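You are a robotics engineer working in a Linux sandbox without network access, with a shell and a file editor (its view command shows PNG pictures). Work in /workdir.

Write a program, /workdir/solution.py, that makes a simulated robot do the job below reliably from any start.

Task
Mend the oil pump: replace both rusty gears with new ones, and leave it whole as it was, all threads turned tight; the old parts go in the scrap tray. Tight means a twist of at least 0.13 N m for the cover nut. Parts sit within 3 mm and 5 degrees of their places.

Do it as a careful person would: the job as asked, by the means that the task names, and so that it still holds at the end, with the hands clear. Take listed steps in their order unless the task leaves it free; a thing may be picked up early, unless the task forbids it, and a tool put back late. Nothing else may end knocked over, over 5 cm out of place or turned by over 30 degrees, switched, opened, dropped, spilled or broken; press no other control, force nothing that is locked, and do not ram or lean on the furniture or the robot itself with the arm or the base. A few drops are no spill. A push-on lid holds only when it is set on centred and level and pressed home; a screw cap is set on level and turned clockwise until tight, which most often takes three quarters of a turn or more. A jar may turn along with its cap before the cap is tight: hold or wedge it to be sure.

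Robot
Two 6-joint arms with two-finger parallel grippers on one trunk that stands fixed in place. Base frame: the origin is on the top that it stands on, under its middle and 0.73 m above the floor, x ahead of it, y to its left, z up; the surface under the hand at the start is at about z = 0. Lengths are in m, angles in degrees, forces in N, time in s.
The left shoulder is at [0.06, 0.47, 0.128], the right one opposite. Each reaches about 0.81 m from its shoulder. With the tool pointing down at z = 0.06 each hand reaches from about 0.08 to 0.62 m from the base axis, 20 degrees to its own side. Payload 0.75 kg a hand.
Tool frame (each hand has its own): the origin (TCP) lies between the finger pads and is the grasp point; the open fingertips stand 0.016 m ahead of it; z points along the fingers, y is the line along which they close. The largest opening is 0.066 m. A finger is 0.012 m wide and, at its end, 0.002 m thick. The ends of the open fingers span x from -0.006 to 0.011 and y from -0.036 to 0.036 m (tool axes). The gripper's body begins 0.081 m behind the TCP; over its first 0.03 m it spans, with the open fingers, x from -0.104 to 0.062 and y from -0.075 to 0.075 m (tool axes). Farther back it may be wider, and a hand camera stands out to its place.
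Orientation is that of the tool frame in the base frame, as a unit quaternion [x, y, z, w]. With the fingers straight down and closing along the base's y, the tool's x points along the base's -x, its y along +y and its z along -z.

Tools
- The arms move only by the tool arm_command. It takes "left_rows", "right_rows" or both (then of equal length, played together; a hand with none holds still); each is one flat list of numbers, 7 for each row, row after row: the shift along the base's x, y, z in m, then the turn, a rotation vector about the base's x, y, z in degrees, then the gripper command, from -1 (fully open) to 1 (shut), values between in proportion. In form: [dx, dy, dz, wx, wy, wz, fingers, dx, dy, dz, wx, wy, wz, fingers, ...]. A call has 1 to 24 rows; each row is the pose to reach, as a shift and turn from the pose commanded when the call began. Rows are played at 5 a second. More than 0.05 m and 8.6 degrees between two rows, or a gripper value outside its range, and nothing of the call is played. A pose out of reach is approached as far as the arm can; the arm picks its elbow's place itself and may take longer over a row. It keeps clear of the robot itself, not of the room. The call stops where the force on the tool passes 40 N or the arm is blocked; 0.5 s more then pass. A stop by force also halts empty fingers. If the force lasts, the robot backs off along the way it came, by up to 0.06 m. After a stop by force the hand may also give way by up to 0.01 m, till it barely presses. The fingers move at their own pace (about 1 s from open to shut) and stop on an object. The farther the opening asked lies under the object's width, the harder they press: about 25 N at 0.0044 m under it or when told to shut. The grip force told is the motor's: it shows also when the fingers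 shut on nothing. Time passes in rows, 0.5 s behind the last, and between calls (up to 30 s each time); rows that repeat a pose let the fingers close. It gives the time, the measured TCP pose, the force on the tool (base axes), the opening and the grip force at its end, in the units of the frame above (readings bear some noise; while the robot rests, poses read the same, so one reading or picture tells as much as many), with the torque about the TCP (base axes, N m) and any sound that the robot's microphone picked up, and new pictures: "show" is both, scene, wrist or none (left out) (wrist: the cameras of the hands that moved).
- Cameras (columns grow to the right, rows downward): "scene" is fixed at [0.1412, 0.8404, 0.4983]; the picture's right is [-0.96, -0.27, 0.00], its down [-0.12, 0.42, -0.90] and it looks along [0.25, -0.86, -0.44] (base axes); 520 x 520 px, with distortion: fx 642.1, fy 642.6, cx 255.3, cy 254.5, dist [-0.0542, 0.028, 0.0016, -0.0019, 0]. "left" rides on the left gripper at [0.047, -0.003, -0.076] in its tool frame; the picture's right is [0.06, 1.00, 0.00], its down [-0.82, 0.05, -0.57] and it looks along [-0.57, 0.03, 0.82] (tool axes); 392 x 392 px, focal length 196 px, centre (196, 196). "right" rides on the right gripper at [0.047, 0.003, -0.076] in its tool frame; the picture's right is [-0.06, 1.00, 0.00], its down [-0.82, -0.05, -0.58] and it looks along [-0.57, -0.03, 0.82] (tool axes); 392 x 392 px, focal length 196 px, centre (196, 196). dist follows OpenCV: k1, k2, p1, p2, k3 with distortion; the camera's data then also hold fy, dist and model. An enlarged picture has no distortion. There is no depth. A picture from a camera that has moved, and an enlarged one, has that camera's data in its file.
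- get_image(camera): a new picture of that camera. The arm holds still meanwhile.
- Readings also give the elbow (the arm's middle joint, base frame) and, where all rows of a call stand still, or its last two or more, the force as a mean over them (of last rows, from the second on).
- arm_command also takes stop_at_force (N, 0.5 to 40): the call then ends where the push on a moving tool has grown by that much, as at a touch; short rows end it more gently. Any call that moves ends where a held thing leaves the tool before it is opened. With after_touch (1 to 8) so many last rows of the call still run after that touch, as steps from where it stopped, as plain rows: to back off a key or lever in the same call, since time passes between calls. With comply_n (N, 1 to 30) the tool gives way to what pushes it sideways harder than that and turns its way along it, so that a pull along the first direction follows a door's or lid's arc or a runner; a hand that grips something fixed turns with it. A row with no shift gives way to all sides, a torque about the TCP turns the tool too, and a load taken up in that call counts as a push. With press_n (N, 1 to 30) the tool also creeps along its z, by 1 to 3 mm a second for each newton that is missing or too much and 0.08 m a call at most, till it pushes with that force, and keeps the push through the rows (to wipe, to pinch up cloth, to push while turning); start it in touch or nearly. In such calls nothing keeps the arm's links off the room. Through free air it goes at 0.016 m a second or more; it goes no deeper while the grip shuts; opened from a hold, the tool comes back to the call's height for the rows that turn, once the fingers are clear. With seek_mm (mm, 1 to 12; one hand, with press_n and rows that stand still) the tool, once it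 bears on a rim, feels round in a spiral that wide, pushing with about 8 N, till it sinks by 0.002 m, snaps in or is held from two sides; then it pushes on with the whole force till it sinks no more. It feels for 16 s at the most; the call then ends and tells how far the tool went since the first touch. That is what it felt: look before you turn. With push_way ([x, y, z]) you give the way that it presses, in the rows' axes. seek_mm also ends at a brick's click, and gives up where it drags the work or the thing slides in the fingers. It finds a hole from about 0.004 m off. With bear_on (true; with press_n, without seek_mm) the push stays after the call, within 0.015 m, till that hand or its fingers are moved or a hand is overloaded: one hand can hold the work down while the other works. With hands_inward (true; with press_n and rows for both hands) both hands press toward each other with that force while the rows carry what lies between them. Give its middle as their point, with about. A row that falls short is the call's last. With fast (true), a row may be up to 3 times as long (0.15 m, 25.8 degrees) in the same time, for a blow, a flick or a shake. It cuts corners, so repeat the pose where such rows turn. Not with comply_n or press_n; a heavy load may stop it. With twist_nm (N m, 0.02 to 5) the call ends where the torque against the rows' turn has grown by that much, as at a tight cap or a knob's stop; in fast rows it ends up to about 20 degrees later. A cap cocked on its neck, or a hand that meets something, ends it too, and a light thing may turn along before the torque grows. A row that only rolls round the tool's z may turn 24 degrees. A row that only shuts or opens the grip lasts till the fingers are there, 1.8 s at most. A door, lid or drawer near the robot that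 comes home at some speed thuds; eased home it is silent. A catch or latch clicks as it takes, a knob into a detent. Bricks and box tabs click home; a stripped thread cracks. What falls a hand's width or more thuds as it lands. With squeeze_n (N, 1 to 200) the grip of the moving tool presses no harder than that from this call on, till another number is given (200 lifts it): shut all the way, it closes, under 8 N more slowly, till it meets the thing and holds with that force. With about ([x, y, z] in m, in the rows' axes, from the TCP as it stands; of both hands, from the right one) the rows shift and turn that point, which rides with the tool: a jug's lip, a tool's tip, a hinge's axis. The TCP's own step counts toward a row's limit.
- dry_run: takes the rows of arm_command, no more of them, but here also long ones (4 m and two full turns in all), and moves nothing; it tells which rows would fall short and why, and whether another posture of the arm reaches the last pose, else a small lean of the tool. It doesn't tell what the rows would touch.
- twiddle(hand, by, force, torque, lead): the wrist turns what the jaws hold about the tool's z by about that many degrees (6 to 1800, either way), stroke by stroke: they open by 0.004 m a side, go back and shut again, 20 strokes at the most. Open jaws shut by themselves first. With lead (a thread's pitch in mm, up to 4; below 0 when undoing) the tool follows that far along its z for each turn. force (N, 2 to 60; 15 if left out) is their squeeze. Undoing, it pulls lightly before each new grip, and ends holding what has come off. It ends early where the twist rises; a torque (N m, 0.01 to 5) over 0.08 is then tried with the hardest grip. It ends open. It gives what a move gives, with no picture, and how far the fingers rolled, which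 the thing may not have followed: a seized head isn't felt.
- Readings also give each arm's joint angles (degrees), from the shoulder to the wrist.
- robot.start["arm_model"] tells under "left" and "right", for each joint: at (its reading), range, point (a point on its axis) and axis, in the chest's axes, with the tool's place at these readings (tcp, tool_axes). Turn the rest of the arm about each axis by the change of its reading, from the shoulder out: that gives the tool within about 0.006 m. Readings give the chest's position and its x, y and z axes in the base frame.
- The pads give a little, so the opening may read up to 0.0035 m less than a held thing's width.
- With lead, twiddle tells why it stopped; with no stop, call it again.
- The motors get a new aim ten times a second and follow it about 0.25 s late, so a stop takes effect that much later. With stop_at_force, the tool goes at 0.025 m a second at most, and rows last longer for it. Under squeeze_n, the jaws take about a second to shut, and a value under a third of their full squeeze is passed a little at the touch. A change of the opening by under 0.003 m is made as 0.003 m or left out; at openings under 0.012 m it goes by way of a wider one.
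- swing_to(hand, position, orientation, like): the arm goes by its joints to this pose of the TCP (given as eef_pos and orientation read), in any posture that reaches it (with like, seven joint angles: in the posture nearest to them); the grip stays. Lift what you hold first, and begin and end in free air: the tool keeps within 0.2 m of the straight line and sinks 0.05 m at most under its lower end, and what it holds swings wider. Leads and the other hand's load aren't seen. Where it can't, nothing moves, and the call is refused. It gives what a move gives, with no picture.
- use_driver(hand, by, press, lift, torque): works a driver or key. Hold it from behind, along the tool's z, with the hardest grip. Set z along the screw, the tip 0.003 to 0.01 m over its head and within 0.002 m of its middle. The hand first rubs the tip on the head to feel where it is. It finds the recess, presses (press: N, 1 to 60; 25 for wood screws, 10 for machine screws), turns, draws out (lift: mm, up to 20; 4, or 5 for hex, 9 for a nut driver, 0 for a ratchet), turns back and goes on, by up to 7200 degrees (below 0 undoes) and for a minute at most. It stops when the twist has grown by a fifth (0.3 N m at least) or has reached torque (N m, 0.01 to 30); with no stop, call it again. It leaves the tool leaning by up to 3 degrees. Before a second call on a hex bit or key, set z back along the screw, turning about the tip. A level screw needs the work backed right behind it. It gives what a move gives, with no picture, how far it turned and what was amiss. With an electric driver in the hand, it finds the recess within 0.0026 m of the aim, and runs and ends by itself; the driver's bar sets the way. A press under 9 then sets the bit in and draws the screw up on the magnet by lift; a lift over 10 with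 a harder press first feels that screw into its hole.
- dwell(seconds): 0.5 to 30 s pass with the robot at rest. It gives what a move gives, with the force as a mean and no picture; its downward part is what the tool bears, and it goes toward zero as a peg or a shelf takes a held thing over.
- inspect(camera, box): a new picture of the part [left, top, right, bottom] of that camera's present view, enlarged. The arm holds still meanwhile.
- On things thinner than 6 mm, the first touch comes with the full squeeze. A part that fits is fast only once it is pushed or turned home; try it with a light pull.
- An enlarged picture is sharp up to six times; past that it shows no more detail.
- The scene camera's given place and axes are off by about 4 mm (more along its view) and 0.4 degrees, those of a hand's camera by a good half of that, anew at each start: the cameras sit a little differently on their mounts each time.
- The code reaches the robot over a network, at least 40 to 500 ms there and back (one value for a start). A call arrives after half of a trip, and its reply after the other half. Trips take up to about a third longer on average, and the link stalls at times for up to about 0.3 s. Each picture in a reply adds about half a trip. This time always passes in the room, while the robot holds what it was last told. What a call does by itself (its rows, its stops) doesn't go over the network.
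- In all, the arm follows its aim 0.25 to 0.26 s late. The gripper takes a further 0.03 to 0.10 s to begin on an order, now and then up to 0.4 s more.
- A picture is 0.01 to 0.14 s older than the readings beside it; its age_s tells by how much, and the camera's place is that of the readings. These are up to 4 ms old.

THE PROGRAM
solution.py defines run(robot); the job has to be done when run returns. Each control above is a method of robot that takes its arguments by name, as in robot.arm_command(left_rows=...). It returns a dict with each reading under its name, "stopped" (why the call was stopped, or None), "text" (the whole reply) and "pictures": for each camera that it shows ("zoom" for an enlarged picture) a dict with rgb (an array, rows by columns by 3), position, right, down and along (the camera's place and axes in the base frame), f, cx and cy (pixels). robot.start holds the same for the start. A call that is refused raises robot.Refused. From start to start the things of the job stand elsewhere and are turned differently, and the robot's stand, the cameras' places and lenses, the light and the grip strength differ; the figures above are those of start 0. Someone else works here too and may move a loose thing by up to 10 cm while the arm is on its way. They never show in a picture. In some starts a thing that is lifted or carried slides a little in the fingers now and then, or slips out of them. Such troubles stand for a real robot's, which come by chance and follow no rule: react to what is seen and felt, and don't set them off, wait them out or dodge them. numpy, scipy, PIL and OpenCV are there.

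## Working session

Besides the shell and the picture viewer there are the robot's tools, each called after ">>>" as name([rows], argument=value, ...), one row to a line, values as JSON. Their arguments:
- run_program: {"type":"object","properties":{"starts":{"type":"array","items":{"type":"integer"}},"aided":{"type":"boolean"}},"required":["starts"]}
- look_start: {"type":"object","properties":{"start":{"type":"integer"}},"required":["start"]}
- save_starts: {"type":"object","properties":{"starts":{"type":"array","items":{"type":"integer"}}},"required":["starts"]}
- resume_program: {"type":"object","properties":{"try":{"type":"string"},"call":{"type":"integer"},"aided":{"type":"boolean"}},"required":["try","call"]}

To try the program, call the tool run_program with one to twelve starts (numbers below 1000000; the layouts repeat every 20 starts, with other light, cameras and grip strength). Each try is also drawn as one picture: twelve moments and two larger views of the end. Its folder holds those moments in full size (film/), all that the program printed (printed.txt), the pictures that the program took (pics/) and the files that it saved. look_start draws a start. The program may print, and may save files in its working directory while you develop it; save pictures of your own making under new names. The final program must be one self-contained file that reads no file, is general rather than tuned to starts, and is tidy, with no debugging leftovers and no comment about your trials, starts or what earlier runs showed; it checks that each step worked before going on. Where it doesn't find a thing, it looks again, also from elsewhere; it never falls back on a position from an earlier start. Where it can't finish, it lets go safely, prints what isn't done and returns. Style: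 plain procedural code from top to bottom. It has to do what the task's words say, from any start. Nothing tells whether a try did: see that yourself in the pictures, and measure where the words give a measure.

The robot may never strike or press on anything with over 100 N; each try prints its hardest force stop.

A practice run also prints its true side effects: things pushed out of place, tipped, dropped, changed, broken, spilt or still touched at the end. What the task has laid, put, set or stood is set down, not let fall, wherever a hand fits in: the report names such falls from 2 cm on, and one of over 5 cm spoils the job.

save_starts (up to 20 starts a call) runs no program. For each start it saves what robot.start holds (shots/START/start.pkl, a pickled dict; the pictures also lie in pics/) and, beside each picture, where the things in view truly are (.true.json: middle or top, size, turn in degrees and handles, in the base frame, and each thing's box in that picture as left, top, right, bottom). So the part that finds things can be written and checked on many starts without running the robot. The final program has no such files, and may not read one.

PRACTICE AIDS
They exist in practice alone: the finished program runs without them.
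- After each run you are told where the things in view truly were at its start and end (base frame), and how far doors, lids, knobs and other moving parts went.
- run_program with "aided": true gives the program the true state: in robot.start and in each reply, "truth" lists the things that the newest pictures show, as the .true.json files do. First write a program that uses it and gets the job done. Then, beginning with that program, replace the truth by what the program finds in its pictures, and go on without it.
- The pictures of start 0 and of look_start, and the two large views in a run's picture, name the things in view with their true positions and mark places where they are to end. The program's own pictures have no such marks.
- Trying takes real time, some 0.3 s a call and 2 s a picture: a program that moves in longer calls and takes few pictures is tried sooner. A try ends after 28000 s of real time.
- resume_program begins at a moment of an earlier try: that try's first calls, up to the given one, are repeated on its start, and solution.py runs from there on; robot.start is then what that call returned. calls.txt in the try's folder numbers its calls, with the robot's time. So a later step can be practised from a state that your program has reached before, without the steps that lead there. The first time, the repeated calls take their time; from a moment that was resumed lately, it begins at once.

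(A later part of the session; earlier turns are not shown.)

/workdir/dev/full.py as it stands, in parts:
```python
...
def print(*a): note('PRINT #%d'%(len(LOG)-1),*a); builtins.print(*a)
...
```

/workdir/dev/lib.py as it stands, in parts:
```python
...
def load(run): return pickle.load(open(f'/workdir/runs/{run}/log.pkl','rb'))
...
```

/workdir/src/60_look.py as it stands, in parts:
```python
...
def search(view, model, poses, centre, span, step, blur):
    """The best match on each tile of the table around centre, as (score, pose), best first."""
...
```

View /workdir/runs/017_start61/film.png

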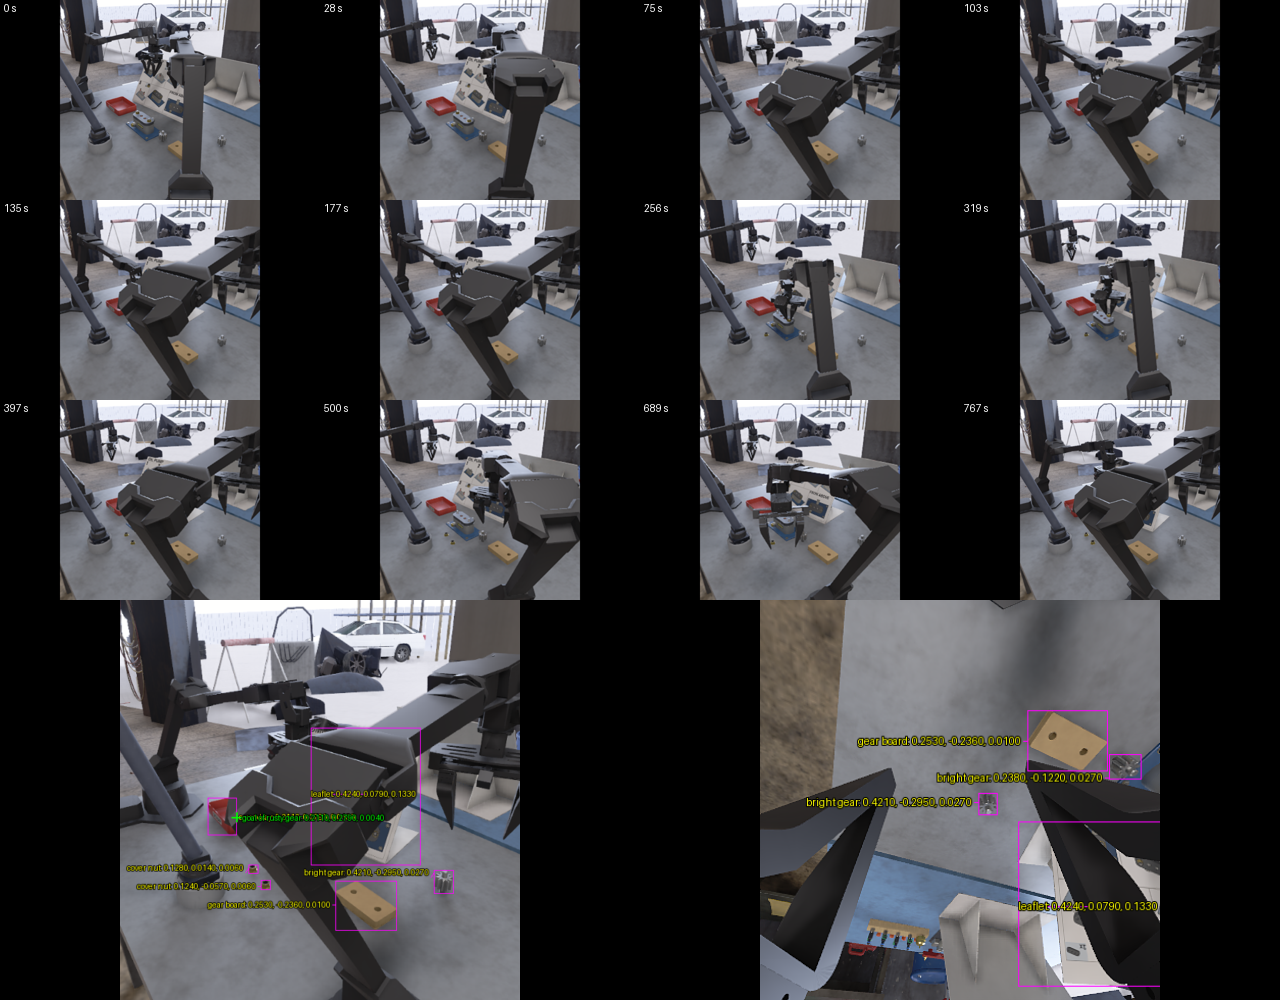

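```bash
cd /workdir; cat > dev/nt.py <<'E'
import sys,re
run,a,b=sys.argv[1],int(sys.argv[2]),int(sys.argv[3]); skip=sys.argv[4] if len(sys.argv)>4 else 'zzzz'
for l in open(f'/workdir/runs/{run}/notes.txt'):
    m=re.search(r'(?:#|=====) ?(\d+)',l)
    if m and a<=int(m.group(1))<=b and not re.search(skip,l) and ' arm_command stopped' not in l:
        l=re.sub(r' +',' ',l.strip()); l=re.sub(r' miss \[.*?\]','',l) if ' fly ' in l else l
        print(re.sub(r' t\d+ ',' ',l,1)[:170])
E
grep -E "TRUE|first_of" runs/017_start71/notes.txt | cut -c1-200; python3 dev/nt.py 017_start71 266 312; echo; python3 dev/nt.py 017_start72 309 425 'settle True|choose_grip'
```

```text
TRUE [('bright gear', [203.0, 95.0, 27.0]), ('bright gear', [244.0, 219.0, 27.0]), ('scrap tray', [-270.0, 18.0, 18.0])]
#40 t85 first_of scrap tray(-268.8 18.0 0.0 y-0.1 t0.0) 
#40 t85 first_of gear(208.1 96.2 0.0 y25.6 t0.0) 
#40 t85 first_of gear(250.4 221.2 0.0 y30.7 t0.0) 
#266 recognise scrap tray True 0.76 (-269.8 21.8 0.2 y-0.3 t0.1) ERR [ 0.3 3.8 -0.3] y-0 tilt 0
#266 attempt DONE cpu 2.2
===== 266 fit_gear gear
#266 choose_grip right slant 0
#267 fly l (-473.7 41.7 275.8) h68 lean0 q[8, -28, 108, 3, 99, -25] calls 1
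#268 fly r (205.5 95.3 106.2) h-136 lean0 q[54, -9, 126, -1, 64, -74] calls 1
#269 recognise gear False 0.01 (208.1 96.2 0.0 y25.6 t0.0) ERR [ 10.7 -102.2 9. ] y-13 tilt 90
PRINT #269 Trying again: the gear is not in its place.
#273 recognise gear False 0.0 (208.1 96.2 0.0 y25.6 t0.0) ERR [ 10.7 -102.2 9. ] y-13 tilt 90
#274 fly r (208.8 83.7 223.1) h-150 lean0 q[56, -16, 109, -1, 88, -59] calls 1
#275 detect gear 0.11 (5.6 -208.5 18.6 y127.5 t91.9) gear 0.10 (8.3 -204.6 20.1 y121.0 t89.4) gear 0.10 (200.6 174.4 13.9 y95.2 t88.9) cpu 23.2
#276 recognise gear False 0.11 (5.6 -208.5 18.6 y127.5 t91.9) ERR [-200.4 -381.2 -0.3] y17 tilt 90
#277 recognise gear False 0.09 (8.3 -204.6 20.1 y121.0 t89.4) ERR [-198.1 -377.5 2.4] y10 tilt 90
#278 recognise gear False 0.17 (200.6 174.4 13.9 y95.2 t88.9) ERR [ 0.2 3. -3.6] y-16 tilt 90
#279 fly r (286.1 94.3 226.0) h-150 lean1 q[45, -28, 118, -1, 90, -70] calls 1
#280 detect gear 0.16 (198.1 174.0 15.7 y108.7 t87.7) gear 0.06 (52.6 -23.0 18.4 y123.0 t91.4) cpu 24.0
#281 recognise gear False 0.22 (198.1 174.0 15.7 y108.7 t87.7) ERR [ 0.5 2.6 -1.2] y-2 tilt 90
#282 recognise gear False 0.0 (52.6 -23.0 18.4 y123.0 t91.4) ERR [-149.9 -194.8 -0.2] y12 tilt 90
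#283 fly r (309.8 216.3 221.8) h180 lean0 q[22, -13, 106, -1, 88, -63] calls 1
#284 detect gear 0.13 (201.1 171.3 14.4 y94.4 t91.9) gear 0.09 (115.1 153.0 18.4 y147.5 t88.6) gear 0.07 (257.8 41.0 16.4 y19.0 t89.9) cpu 24.3
#285 recognise gear True 0.36 (203.1 171.9 20.1 y83.5 t91.2) ERR [4. 0.5 1.5] y9 tilt 90
#286 hunt gear(203.1 171.9 20.1 y11.5 t91.2)ERR [4. 0.5 1.5] y9 tilt 90 cpu 72.5
#286 choose_grip right slant 44 cpu 1.5
#288 fly r (205.1 173.1 112.3) h93 lean44 q[64, -13, 140, -59, 46, 109] calls 2
#289 recognise gear True 0.53 (196.3 228.1 22.9 y-10.9 t90.8) ERR [0.1 2.8 4.5] y-14 tilt 90
#291 recognise gear True 0.55 (194.5 228.6 22.6 y-11.1 t91.0) ERR [-1.6 3.4 4.2] y-14 tilt 90
#294 settle True calls 3 miss [ 0. -1.1 -0. 0. -0.3 0.4]
#295 take_hold r (199.5 173.1 31.6) h93 lean48 q[65, 2, 148, -91, 38, 152] w10.9 F[-0.6, -2.2, 0.2] M[0.0, -0.07, 0.0] cpu 2.0
#297 measure_hold True 0.28 change [-2.4 -0.1 4.2 7.8 0.8 -8.1] (195.9 233.3 111.0 y0.5 t90.0) ERR [0.6 3. 4.9] y-3 tilt 89
#297 lift r (201.2 173.1 121.3) h93 lean47 q[65, -15, 142, -63, 44, 116] w11.0 F[-1.6, -2.3, -2.8] M[0.04, 0.03, 0.09]
#300 fly r (131.6 19.1 82.6) h-101 lean44 q[95, 12, 117, -41, 77, -51] calls 3
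#301 measure_hold True 0.65 change [ 0.1 0.1 -0.2 -0.2 0. 0.1] (133.0 30.2 22.5 y179.9 t0.4) ERR [-0.6 -1.2 1.5] y-1 tilt 0
#305 lower above 0.7 calls 3 miss [ 0.8 -3. -0.7 -1.3 1.2 -0.9] w11.0 F[-0.3, -0.9, 1.0] M[-0.05, 0.1, -0.09]
#309 recognise gear True 0.59 (134.5 35.8 0.1 y-179.2 t0.1) ERR [-0.4 -0.8 0.1] y-0 tilt 0
#309 choose_grip right slant 0
#310 fly r (131.8 37.4 109.2) h-179 lean0 q[69, -1, 115, -1, 66, -16] calls 1
#311 recognise gear True 0.51 (134.2 36.6 0.2 y-178.8 t0.1) ERR [-0.7 0. 0.2] y0 tilt 0

#310 take_hold r (298.4 116.0 59.8) h37 lean1 q[32, 16, 103, 0, 64, 69] w11.0 F[-5.3, -3.7, 0.9] M[0.15, -0.22, 0.01]
# 311 STOPPED stopped in row 5 (right hand): the held thing left the tool; the commanded pose is now the measured one
PRINT #312 Trying again: the gear slipped out of the fingers.
#316 recognise gear False 0.01 (295.5 114.9 69.9 y0.5 t0.4) ERR [ 20.4 -38.9 78.9] y13 tilt 90
#319 fly r (285.6 125.4 224.6) h90 lean1 q[33, 11, 77, 1, 93, 17] calls 3
#320 detect gear 0.08 (288.2 130.3 12.6 y130.7 t90.4) gear 0.07 (189.5 202.6 14.6 y29.9 t88.9) gear 0.07 (216.4 204.4 16.1 y33.0 t88.5) gear 0.07 (216.4 204.4 16.1 y33.0 
#321 recognise gear True 0.34 (289.3 131.0 10.7 y141.8 t87.3) ERR [ 3.1 1.6 -6.1] y10 tilt 90
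#322 hunt gear(289.3 131.0 10.7 y-2.2 t87.3)ERR [ 3.1 1.6 -6.1] y10 tilt 90 cpu 24.4
#323 fly r (288.4 126.9 113.8) h114 lean43 q[34, -5, 130, -8, 13, -3] calls 1
#324 recognise gear True 0.53 (267.0 182.9 19.5 y51.9 t90.1) ERR [2.7 4.2 1.5] y-8 tilt 90
#326 recognise gear True 0.59 (267.3 186.3 21.8 y52.1 t90.8) ERR [2.7 7.5 3.4] y-8 tilt 90
#334 settle False calls 8 miss [-0. 1.1 0.7 0.4 0.2 -0.6]
#335 take_hold r (287.3 132.1 30.4) h114 lean41 q[36, 9, 134, -108, 7, 97] w11.0 F[1.0, 1.7, 0.0] M[-0.01, -0.08, 0.03] cpu 1.9
#337 measure_hold True 0.54 change [-2.1 -1. 1.2 -4. -0.7 4.2] (267.1 182.3 104.8 y45.6 t89.0) ERR [2.4 3.5 2.3] y-13 tilt 91
#337 lift r (288.6 126.7 115.7) h115 lean39 q[36, -4, 127, -17, 21, 6] w11.0 F[3.0, 3.7, -2.2] M[-0.19, 0.14, 0.0]
#339 fly r (174.0 -54.6 82.8) h78 lean51 q[45, 24, 101, 31, 99, 35] calls 2
#340 measure_hold True 0.63 change [-0.2 0. -0.1 -0.1 -0.2 0. ] (175.7 -65.0 23.2 y-0.3 t3.6) ERR [ 1. 0.2 -0.8] y1 tilt 176
#345 lower above -1.8 calls 4 miss [-25.1 9. 1.8 2.6 14.9 1. ] w11.0 F[5.1, 5.3, 0.2] M[-0.02, -0.01, 0.03]
#349 recognise gear False 0.0 (205.3 -71.8 0.0 y-1.0 t0.0) ERR [37.1 -8.1 9. ] y-7 tilt 90
PRINT #349 Trying again: the gear did not stay where it was set down.
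#353 recognise gear False 0.0 (205.3 -71.8 0.0 y-1.0 t0.0) ERR [37.1 -8.1 9. ] y-7 tilt 90
#354 fly r (194.5 -54.5 222.2) h89 lean1 q[62, -9, 102, -1, 89, 47] calls 1
#355 detect gear 0.11 (196.0 -66.3 14.5 y173.1 t88.4) gear 0.07 (184.7 202.8 18.8 y8.2 t90.9) gear 0.07 (172.0 200.4 19.3 y7.7 t90.4) cpu 20.7
#356 recognise gear True 0.45 (195.9 -68.9 17.0 y-179.4 t88.3) ERR [ 1.2 0.1 -0.2] y-5 tilt 90
#357 hunt gear(195.9 -68.9 17.0 y0.6 t88.3)ERR [ 1.2 0.1 -0.2] y-5 tilt 90 cpu 21.1
#359 fly r (199.1 -73.9 109.4) h170 lean41 q[45, -23, 148, 50, 37, -89] calls 2
#360 recognise gear True 0.58 (138.9 -55.2 22.1 y157.4 t90.8) ERR [-2.9 3.1 3.8] y7 tilt 90
#362 recognise gear True 0.55 (137.1 -54.3 22.2 y157.2 t90.9) ERR [-4.7 3.9 3.8] y7 tilt 90
#370 settle False calls 8 miss [-2.5 5.2 0.6 1.1 1. -0.9]
#371 take_hold r (194.1 -72.4 31.4) h169 lean40 q[48, -8, 155, 87, 24, -129] w11.3 F[-0.4, -1.3, 0.7] M[0.05, 0.1, -0.01] cpu 2.4
#373 measure_hold False 0.13 change [0. 0. 0. 0. 0. 0.] (133.9 -65.5 111.1 y157.9 t90.6) ERR [-12.5 -1.1 27.8] y3 tilt 21
#373 lift r (192.5 -76.5 121.1) h171 lean40 q[47, -25, 146, 44, 38, -82] w10.8 F[-2.2, -0.1, -2.7] M[0.02, -0.19, -0.15]
# 374 STOPPED stopped in row 13 (right hand): the held thing left the tool; the commanded pose is now the measured one
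PRINT #375 Trying again: the gear slipped out of the fingers.
#379 recognise gear False 0.03 (129.1 -50.2 102.3 y91.4 t62.1) ERR [14.1 37.3 97.9] y-17 tilt 90
#380 fly r (107.1 -43.2 216.9) h123 lean1 q[69, 4, 88, 0, 89, 20] calls 1
#381 detect gear 0.12 (163.3 -105.6 16.6 y161.5 t89.9) gear 0.10 (161.9 -110.7 19.8 y163.3 t89.4) cpu 19.8
#382 recognise gear False 0.26 (163.3 -105.6 16.6 y161.5 t89.9) ERR [ 1.5 1.1 -0.4] y18 tilt 90
#383 recognise gear True 0.28 (164.0 -104.3 20.1 y172.5 t89.3) ERR [2.2 2.5 3.4] y-8 tilt 90
#384 hunt gear(164.0 -104.3 20.1 y100.5 t89.3)ERR [2.2 2.5 3.4] y-8 tilt 90 cpu 20.3
#385 fly r (162.7 -108.2 111.9) h163 lean42 q[68, -27, 151, 25, 19, -46] calls 1
#386 recognise gear True 0.58 (107.6 -89.1 21.2 y36.5 t90.5) ERR [-2.8 1.4 3.9] y1 tilt 90
#388 recognise gear True 0.52 (104.4 -87.9 22.2 y36.7 t91.1) ERR [-6. 2.5 4.7] y1 tilt 90
#396 settle False calls 8 miss [-0.2 -0.2 -1.2 0.8 -0.9 0.4]
#397 take_hold r (156.8 -104.1 33.9) h162 lean42 q[62, -8, 156, 107, 18, -128] w11.0 F[2.5, -0.4, 0.2] M[0.08, 0.08, 0.19] cpu 2.3
#399 measure_hold True 0.46 change [-0. -0.2 0.1 -0.2 0.3 0.1] (102.6 -89.9 113.1 y36.7 t91.1) ERR [-2.6 0.4 4.6] y3 tilt 89
#399 lift r (155.2 -106.1 124.7) h162 lean42 q[62, -26, 147, 41, 28, -58] w11.0 F[1.6, 0.5, -1.9] M[-0.14, 0.21, 0.12]
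#402 fly r (166.7 -48.8 77.0) h65 lean49 q[43, 20, 107, 36, 89, 39] calls 3
#403 measure_hold True 0.56 change [-0.1 -0.3 0.3 0.3 0. 0.1] (161.3 -60.1 21.8 y-60.0 t0.6) ERR [ 0.7 0.3 -0.2] y1 tilt 179
#408 lower above -0.7 calls 4 miss [ 4.6 5. 0.7 0.9 0.3 -0.4] w11.0 F[-1.7, -2.4, 2.2] M[-0.03, -0.18, -0.08]
#412 recognise gear True 0.63 (160.9 -65.8 -0.2 y-60.0 t0.2) ERR [ 0.6 -0. -0.2] y1 tilt 180
#413 fly r (157.0 -66.4 107.2) h139 lean1 q[67, -1, 116, 0, 66, 2] calls 1
#414 recognise gear True 0.56 (159.7 -64.5 0.2 y-60.2 t0.1) ERR [-0.7 1.2 0.2] y1 tilt 180
#416 recognise gear True 0.53 (159.4 -64.2 0.2 y-60.4 t0.1) ERR [-1.1 1.5 0.2] y1 tilt 180
#422 take_hold r (157.9 -63.6 58.5) h138 lean1 q[66, 4, 120, 0, 58, 2] w11.0 F[0.9, 3.1, 0.0] M[-0.13, -0.02, 0.08]
#424 measure_hold True 0.53 change [-0.5 -0.4 0.1 0.2 -0. -0.3] (159.5 -67.0 92.6 y-59.6 t0.5) ERR [-0.6 0.9 0.6] y0 tilt 179
#424 lift r (158.3 -65.9 151.0) h138 lean1 q[67, -3, 110, 0, 76, 2] w11.0 F[0.7, 1.9, -2.3] M[-0.07, -0.04, 0.02]
#425 fly r (14.2 -0.1 152.0) h145 lean1 q[71, 26, 68, 1, 88, 0] calls 1/workdir/dev/nt.py:7: DeprecationWarning: 'count' is passed as positional argument
  print(re.sub(r' t\d+ ',' ',l,1)[:170])
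/workdir/dev/nt.py:7: DeprecationWarning: 'count' is passed as positional argument
  print(re.sub(r' t\d+ ',' ',l,1)[:170])
```

```bash
cd /workdir; sed -i 's/l,1)\[:170\]/l,count=1)[:170]/' dev/nt.py; python3 dev/nt.py 017_start70 300 324; echo; python3 dev/nt.py 017_start69 462 497; echo; python3 dev/nt.py 017_start69 575 600; echo;  python3 dev/nt.py 017_start72 515 560; echo; python3 dev/nt.py 017_start63 246 259
```

```text
#300 recognise gear True 0.63 (290.7 -76.2 -0.2 y4.3 t0.1) ERR [-2.1 -4.1 -0.2] y-1 tilt 0
#301 settle True calls 1 miss [ 0.5 -0.9 -0.2 -0.2 0.2 0. ]
#302 take_hold r (280.2 -72.9 56.3) h166 lean45 q[69, 6, 132, -13, 86, -9] w10.8 F[-0.7, -4.1, 1.9] M[0.02, -0.03, -0.02]
#304 measure_hold True 0.68 change [ 0.4 -0.2 0.1 0.2 0.2 -0.3] (291.8 -74.1 94.6 y5.0 t0.3) ERR [-1.8 -3.9 1.6] y-1 tilt 0
#304 lift r (281.1 -71.8 151.0) h166 lean45 q[69, -6, 125, -13, 105, -13] w10.8 F[1.2, 0.2, -3.3] M[0.04, -0.04, 0.09]
#306 fly r (27.3 -0.6 148.1) h-0 lean45 q[59, -6, 125, 44, 31, 108] calls 2
#307 measure_hold True 0.62 change [-0.1 -0.1 -0. 0. -0.1 0. ] (16.9 -0.7 91.7 y-161.7 t0.4) ERR [-0.2 -0.3 1.7] y-1 tilt 1
#308 sight_pump True 0.7 moved [-0.1 0. -2.2 -0.2 -0.3 -0.3]
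#309 fly r (27.4 -0.9 149.7) h-0 lean45 q[59, -7, 125, 44, 31, 108] calls 1
#311 measure_hold True 0.65 change [ 0.1 -0. 0.1 0.1 0.2 -0.1] (15.5 -0.5 43.2 y-161.2 t0.5) ERR [-1.3 -0.3 0.2] y-0 tilt 0
#312 sight_pump True 0.69 moved [ 0.2 0.1 -0.4 -0. -0.2 -0. ]
#316 fly r (47.0 94.2 78.1) h-79 lean45 q[74, 12, 118, -68, 42, -78] calls 4
#317 measure_hold True 0.55 change [-0. -0.2 0.2 0.4 0.1 -0.1] (44.3 105.1 21.7 y120.5 t0.5) ERR [ 0.7 -1.2 -0.3] y-1 tilt 1
#320 lower above -0.5 calls 2 miss [-1.3 -0.6 0.5 -0. 0.4 -0.1] w11.1 F[-0.9, -1.0, 1.0] M[0.06, 0.1, 0.01]
#324 recognise gear True 0.54 (45.3 105.9 -0.1 y120.3 t0.1) ERR [ 1.5 -1.4 -0.1] y-1 tilt 0
PRINT #324 Trying again: the gear does not go into its place as it is held.

#469 settle False calls 8 miss [-2.6 0.4 -0.6 0.4 1.1 -0.2]
#471 lower above -0.0 calls 1 miss [-0. -0. 0. 0.1 0.1 0.1] w16.0 F[3.4, 8.1, -0.5] M[-0.17, -0.06, -0.01]
#472 stroke -300 z73.3 r (53.8 1.6 94.2) h24 lean1 q[67, 27, 77, 2, 77, 150] w16.0 F[0.4, -0.7, -0.9] M[0.24, -0.24, 0.07]
#474 recognise nut True 0.38 (49.2 -0.1 73.5 y-65.0 t0.4) ERR [0.7 0.1 0.5] y-29 tilt 0
#480 settle True calls 6 miss [-0.7 -0.2 0.9 0.8 0.8 -0.4]
PRINT #481 Trying again: the fingers missed the nut.
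#485 recognise nut True 0.69 (49.4 -0.3 73.5 y-95.3 t0.7) ERR [ 0.9 -0.1 0.5] y-0 tilt 0
#485 choose_grip right slant 1
#487 fly r (46.3 -2.2 111.6) h175 lean2 q[67, 25, 77, 2, 76, -1] calls 2
#488 sight_pump True 0.72 moved [ 1.1 -0.8 -0.2 0.2 0. 0.2]
#489 recognise nut True 0.7 (49.3 -0.4 73.3 y-94.7 t0.7) ERR [ 0.8 -0.2 0.2] y0 tilt 0
#491 recognise nut True 0.65 (49.5 -0.6 73.2 y-95.0 t0.6) ERR [ 1.1 -0.3 0.2] y-0 tilt 0

#575 sight_pump True 0.57 moved [-0.2 -0.2 -0.2 -0. -0.1 -0. ]
#581 settle True calls 6 miss [ 0.3 -0.8 0.4 1. -0.3 0.2]
#584 lower above 3.7 calls 3 miss [-1.2 -2.1 -3.7 0.8 -0.2 0.4] w16.1 F[-2.0, 3.4, 8.9] M[0.31, 0.14, -0.04]
#587 lower above 3.2 calls 2 miss [-2.2 -1.8 -3.2 1.6 -1. 1. ] w16.1 F[-3.0, 4.4, 11.9] M[0.26, 0.14, -0.02]
#590 measure_hold True 0.67 change [-0. 0. 0.1 -0.2 0.1 -0.1] (-47.7 2.2 83.8 y-0.0 t0.1) ERR [ 0. 0.7 -0.2] y-0 tilt 1
#591 sight_pump True 0.58 moved [-0. -0.1 -0.1 -0. -0.1 -0. ]
#593 settle True calls 2 miss [ 0.5 -0.3 0.7 0.7 -0.8 0. ]
#596 lower above -1.1 calls 3 miss [ 0.1 -0.1 1.1 1. -1.2 -0.1] w16.3 F[-3.7, 8.2, 1.1] M[-0.33, -0.06, -0.01]
#599 choose_grip left slant 0
#600 fly l (-47.1 1.1 114.8) h30 lean1 q[64, 20, 84, -3, 75, -14] calls 1

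#515 fly r (47.5 -0.8 112.5) h-150 lean2 q[68, 21, 84, 1, 76, -68] calls 2
#516 measure_hold True 0.68 change [-0.3 -0. 0.4 0.6 -0.4 -0.2] (49.0 0.3 91.9 y0.0 t1.2) ERR [-0.9 -0.7 -0.1] y0 tilt 1
#517 sight_pump True 0.75 moved [ 1.4 0.1 -0.3 -0.1 0.2 0.1]
#518 fly r (46.8 -1.6 113.9) h-150 lean2 q[69, 22, 83, 1, 77, -67] calls 1
#520 measure_hold True 0.69 change [-0. -0. -0. 0.1 -0. 0.1] (49.4 -1.0 84.7 y-0.3 t0.7) ERR [ 0.9 -0.4 -0.4] y1 tilt 1
#521 sight_pump True 0.76 moved [ 0.1 0.1 0. -0. 0.1 0. ]
#524 settle True calls 3 miss [ 0.2 -0.3 0.7 0.5 -0.5 0.2]
#527 lower above 2.9 calls 3 miss [ 0.2 -0.6 -2.9 1.2 -0.8 0.4] w16.3 F[-1.5, -3.6, 5.6] M[0.02, -0.13, -0.03]
# 528 STOPPED stopped in row 4 (right hand): the force on the tool passed its limit at 40 N (the readings are from after the stop); the commanded pose is now the measured
#530 lower above -0.5 calls 1 miss [-0.3 0.2 0.5 1.3 -0.2 -0.6] w16.3 F[2.6, 7.1, 3.9] M[-0.22, 0.16, -0.03]
#533 choose_grip right slant 0
#534 fly r (47.2 0.3 118.7) h150 lean2 q[70, 22, 82, -2, 78, -5] calls 1
#535 sight_pump True 0.71 moved [ 0. -0.7 -0.6 0.1 0.3 0. ]
#536 recognise nut True 0.69 (49.7 -0.2 74.7 y0.3 t0.2) ERR [ 0.9 -0.6 -0.4] y0 tilt 0
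#538 recognise nut True 0.68 (49.4 -0.2 74.7 y0.2 t0.4) ERR [ 0.7 -0.6 -0.4] y0 tilt 0
#541 settle True calls 3 miss [ 0.9 0. -0.9 -0.6 0.2 0.5]
#542 take_hold r (46.7 0.8 95.5) h150 lean1 q[69, 23, 85, -2, 74, -6] w16.3 F[1.1, -0.2, -0.4] M[0.27, 0.04, 0.0]
#543 lower above -0.0 calls 1 miss [ 0. 0.1 0. -0.2 0.2 0.2] w16.3 F[-0.9, -5.2, 1.4] M[0.23, 0.14, 0.03]
#544 stroke -156 z74.0 r (52.6 -0.3 95.4) h-6 lean3 q[69, 24, 83, -1, 77, 149] w16.3 F[-3.7, -12.0, 5.9] M[0.03, -0.14, 0.07]
#546 recognise nut True 0.67 (49.4 -0.4 74.9 y-156.1 t0.7) ERR [ 0.7 -0.8 0.8] y-0 tilt 0
#554 settle False calls 8 miss [ 1.4 0. 0.3 1.2 -1. 0.4]
#556 lower above 0.0 calls 1 miss [-0.1 -0.1 -0. 0.2 -0.2 -0.2] w16.1 F[0.0, -0.2, 1.0] M[-0.04, -0.4, 0.02]
#557 stroke -302 z73.6 r (50.9 0.5 93.6) h-8 lean2 q[68, 23, 85, 1, 75, 150] w16.1 F[0.1, -2.8, 0.7] M[0.2, -0.13, 0.06]
#559 recognise nut True 0.67 (49.0 -0.1 73.7 y-98.5 t0.6) ERR [ 0.3 -0.5 0.6] y1 tilt 0

#246 measure_hold True 0.5 change [-0.3 -0. 0.1 0.1 -0.4 0.3] (-301.6 35.3 25.1 y44.4 t0.4) ERR [ 0.6 3.9 -0.9] y-1 tilt 0
#250 lower above -1.2 calls 3 miss [-0.1 -1.8 1.2 0.2 -1.1 -0.7] w11.0 F[0.7, -0.4, 3.9] M[-0.05, 0.07, 0.04]
#254 recognise gear True 0.53 (-304.1 36.9 3.8 y44.8 t0.1) ERR [-0.4 2.8 -0.2] y-0 tilt 0
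#255 recognise scrap tray False 0.3 (-271.7 21.8 -0.1 y-0.1 t0.1) ERR [-1.4 2.2 -0.6] y-0 tilt 0
#256 fly l (-283.2 18.3 273.9) h60 lean0 q[41, -1, 83, 0, 97, 1] calls 1
#257 detect scrap tray 0.74 (-273.3 18.6 0.0 y-0.0 t0.0) scrap tray 0.23 (-186.2 191.4 0.0 y100.1 t0.0) cpu 2.2
#258 recognise scrap tray True 0.77 (-272.9 20.8 0.3 y0.0 t0.2) ERR [-2.5 1.3 -0.2] y0 tilt 0
#258 hunt scrap tray(-272.9 20.8 0.0 y0.0 t0.0)ERR [-2.5 1.2 -0.5] y0 tilt 0 cpu 2.5
#258 attempt DONE cpu 4.6
===== 258 fit_gear gear
#258 choose_grip right slant 0
#259 fly l (-470.8 -67.7 277.4) h68 lean1 q[9, -28, 107, 0, 99, -23] calls 1
```

```bash
cd /workdir; cat > dev/h6.py <<'E'
from lib import *
views,P=pickle.load(open('/workdir/tmp/lying.pkl','rb'))
for t in views[279].truth: print(t)
L=load('015_start53'); print(L[0][2]['arm_model']['right']['range'])
for i in range(272,277): print(i,L[i][0],L[i][2].get('time_s'),L[i][2].get('right_eef_pos'),L[i][2].get('right_grip_width'),L[i][2].get('stopped'),L[i][2].get('sound'), len(L[i][1].get('right_rows',[]))//7)
E
cd dev; python3 h6.py | cut -c1-400
```

```text
Traceback (most recent call last):
  File "/workdir/dev/h6.py", line 1, in <module>
    from lib import *
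  File "/workdir/dev/lib.py", line 2, in <module>
    exec(''.join(open(f).read() for f in sorted(glob.glob('/workdir/src/*.py'))))
    ~~~~^^^^^^^^^^^^^^^^^^^^^^^^^^^^^^^^^^^^^^^^^^^^^^^^^^^^^^^^^^^^^^^^^^^^^^^^^
  File "<string>", line 12, in <module>
  File "scipy/spatial/_ckdtree.pyx", line 11, in init scipy.spatial._ckdtree
  File "/workdir/dev/nt.py", line 2, in <module>
    run,a,b=sys.argv[1],int(sys.argv[2]),int(sys.argv[3]); skip=sys.argv[4] if len(sys.argv)>4 else 'zzzz'
            ~~~~~~~~^^^
IndexError: list index out of range
```

```bash
cd /workdir; mv dev/nt.py dev/notes.py; cd dev; python3 h6.py 2>&1 | cut -c1-400 | tail -20
```

```text
{'name': 'bright gear', 'centre': [0.25, 0.09, 0.039], 'size': [0.036, 0.034, 0.054], 'yaw': -132.0, 'tilt': 0, 'foot_top_z': [0.012, 0.066]}
{'name': 'bright gear', 'centre': [0.082, -0.253, 0.018], 'size': [0.036, 0.034, 0.054], 'yaw': 83.0, 'tilt': 90, 'foot_top_z': [-0.006, 0.042]}
{'name': 'pump cover', 'centre': [0.137, 0.189, 0.007], 'size': [0.126, 0.054, 0.014], 'yaw': -95.0, 'tilt': 0, 'foot_top_z': [0.0, 0.014]}
{'name': 'cover nut', 'centre': [0.144, 0.083, 0.006], 'size': [0.017, 0.02, 0.011], 'yaw': -154.0, 'tilt': 0, 'foot_top_z': [0.0, 0.011]}
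{'name': 'cover nut', 'centre': [0.14, 0.021, 0.006], 'size': [0.017, 0.02, 0.011], 'yaw': 86.0, 'tilt': 0, 'foot_top_z': [0.0, 0.011]}
{'name': 'rusty gear', 'centre': [0.299, 0.313, 0.031], 'size': [0.036, 0.034, 0.054], 'yaw': -50.0, 'tilt': 0, 'foot_top_z': [0.004, 0.058]}
{'name': 'rusty gear', 'centre': [0.303, 0.373, 0.031], 'size': [0.036, 0.034, 0.054], 'yaw': -52.0, 'tilt': 0, 'foot_top_z': [0.004, 0.058]}
{'name': 'w scrap', 'top': [0.289, 0.343, 0.004], 'size': [0.164, 0.114], 'yaw': -94.0}
{'name': 'gear board', 'centre': [0.249, -0.175, 0.01], 'size': [0.116, 0.06, 0.02], 'yaw': -94.0, 'tilt': 0, 'foot_top_z': [0.0, 0.02]}
{'name': 'scrap tray', 'centre': [0.289, 0.343, 0.018], 'size': [0.17, 0.12, 0.035], 'yaw': -94.0, 'tilt': 0, 'foot_top_z': [0.0, 0.035]}
[[-175.0, 175.0], [-104.0, 70.0], [0.0, 0.0], [2.0, 178.0], [-175.0, 175.0], [-105.0, 126.0], [-175.0, 175.0]]
272 arm_command 487.6 [0.1219, -0.259, 0.0592] 0.0236 None None 4
273 arm_command 489.0 [0.122, -0.2591, 0.0589] 0.011 None None 1
274 arm_command 491.7 [0.1212, -0.2585, 0.1508] 0.0 stopped in row 7 (right hand): the held thing left the tool; the commanded pose is now the measured one None 9
275 dwell 493.6 [0.1212, -0.2585, 0.1508] 0.0 None None 0
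276 arm_command 495.1 [0.1212, -0.2585, 0.1508] 0.024 None None 1
```

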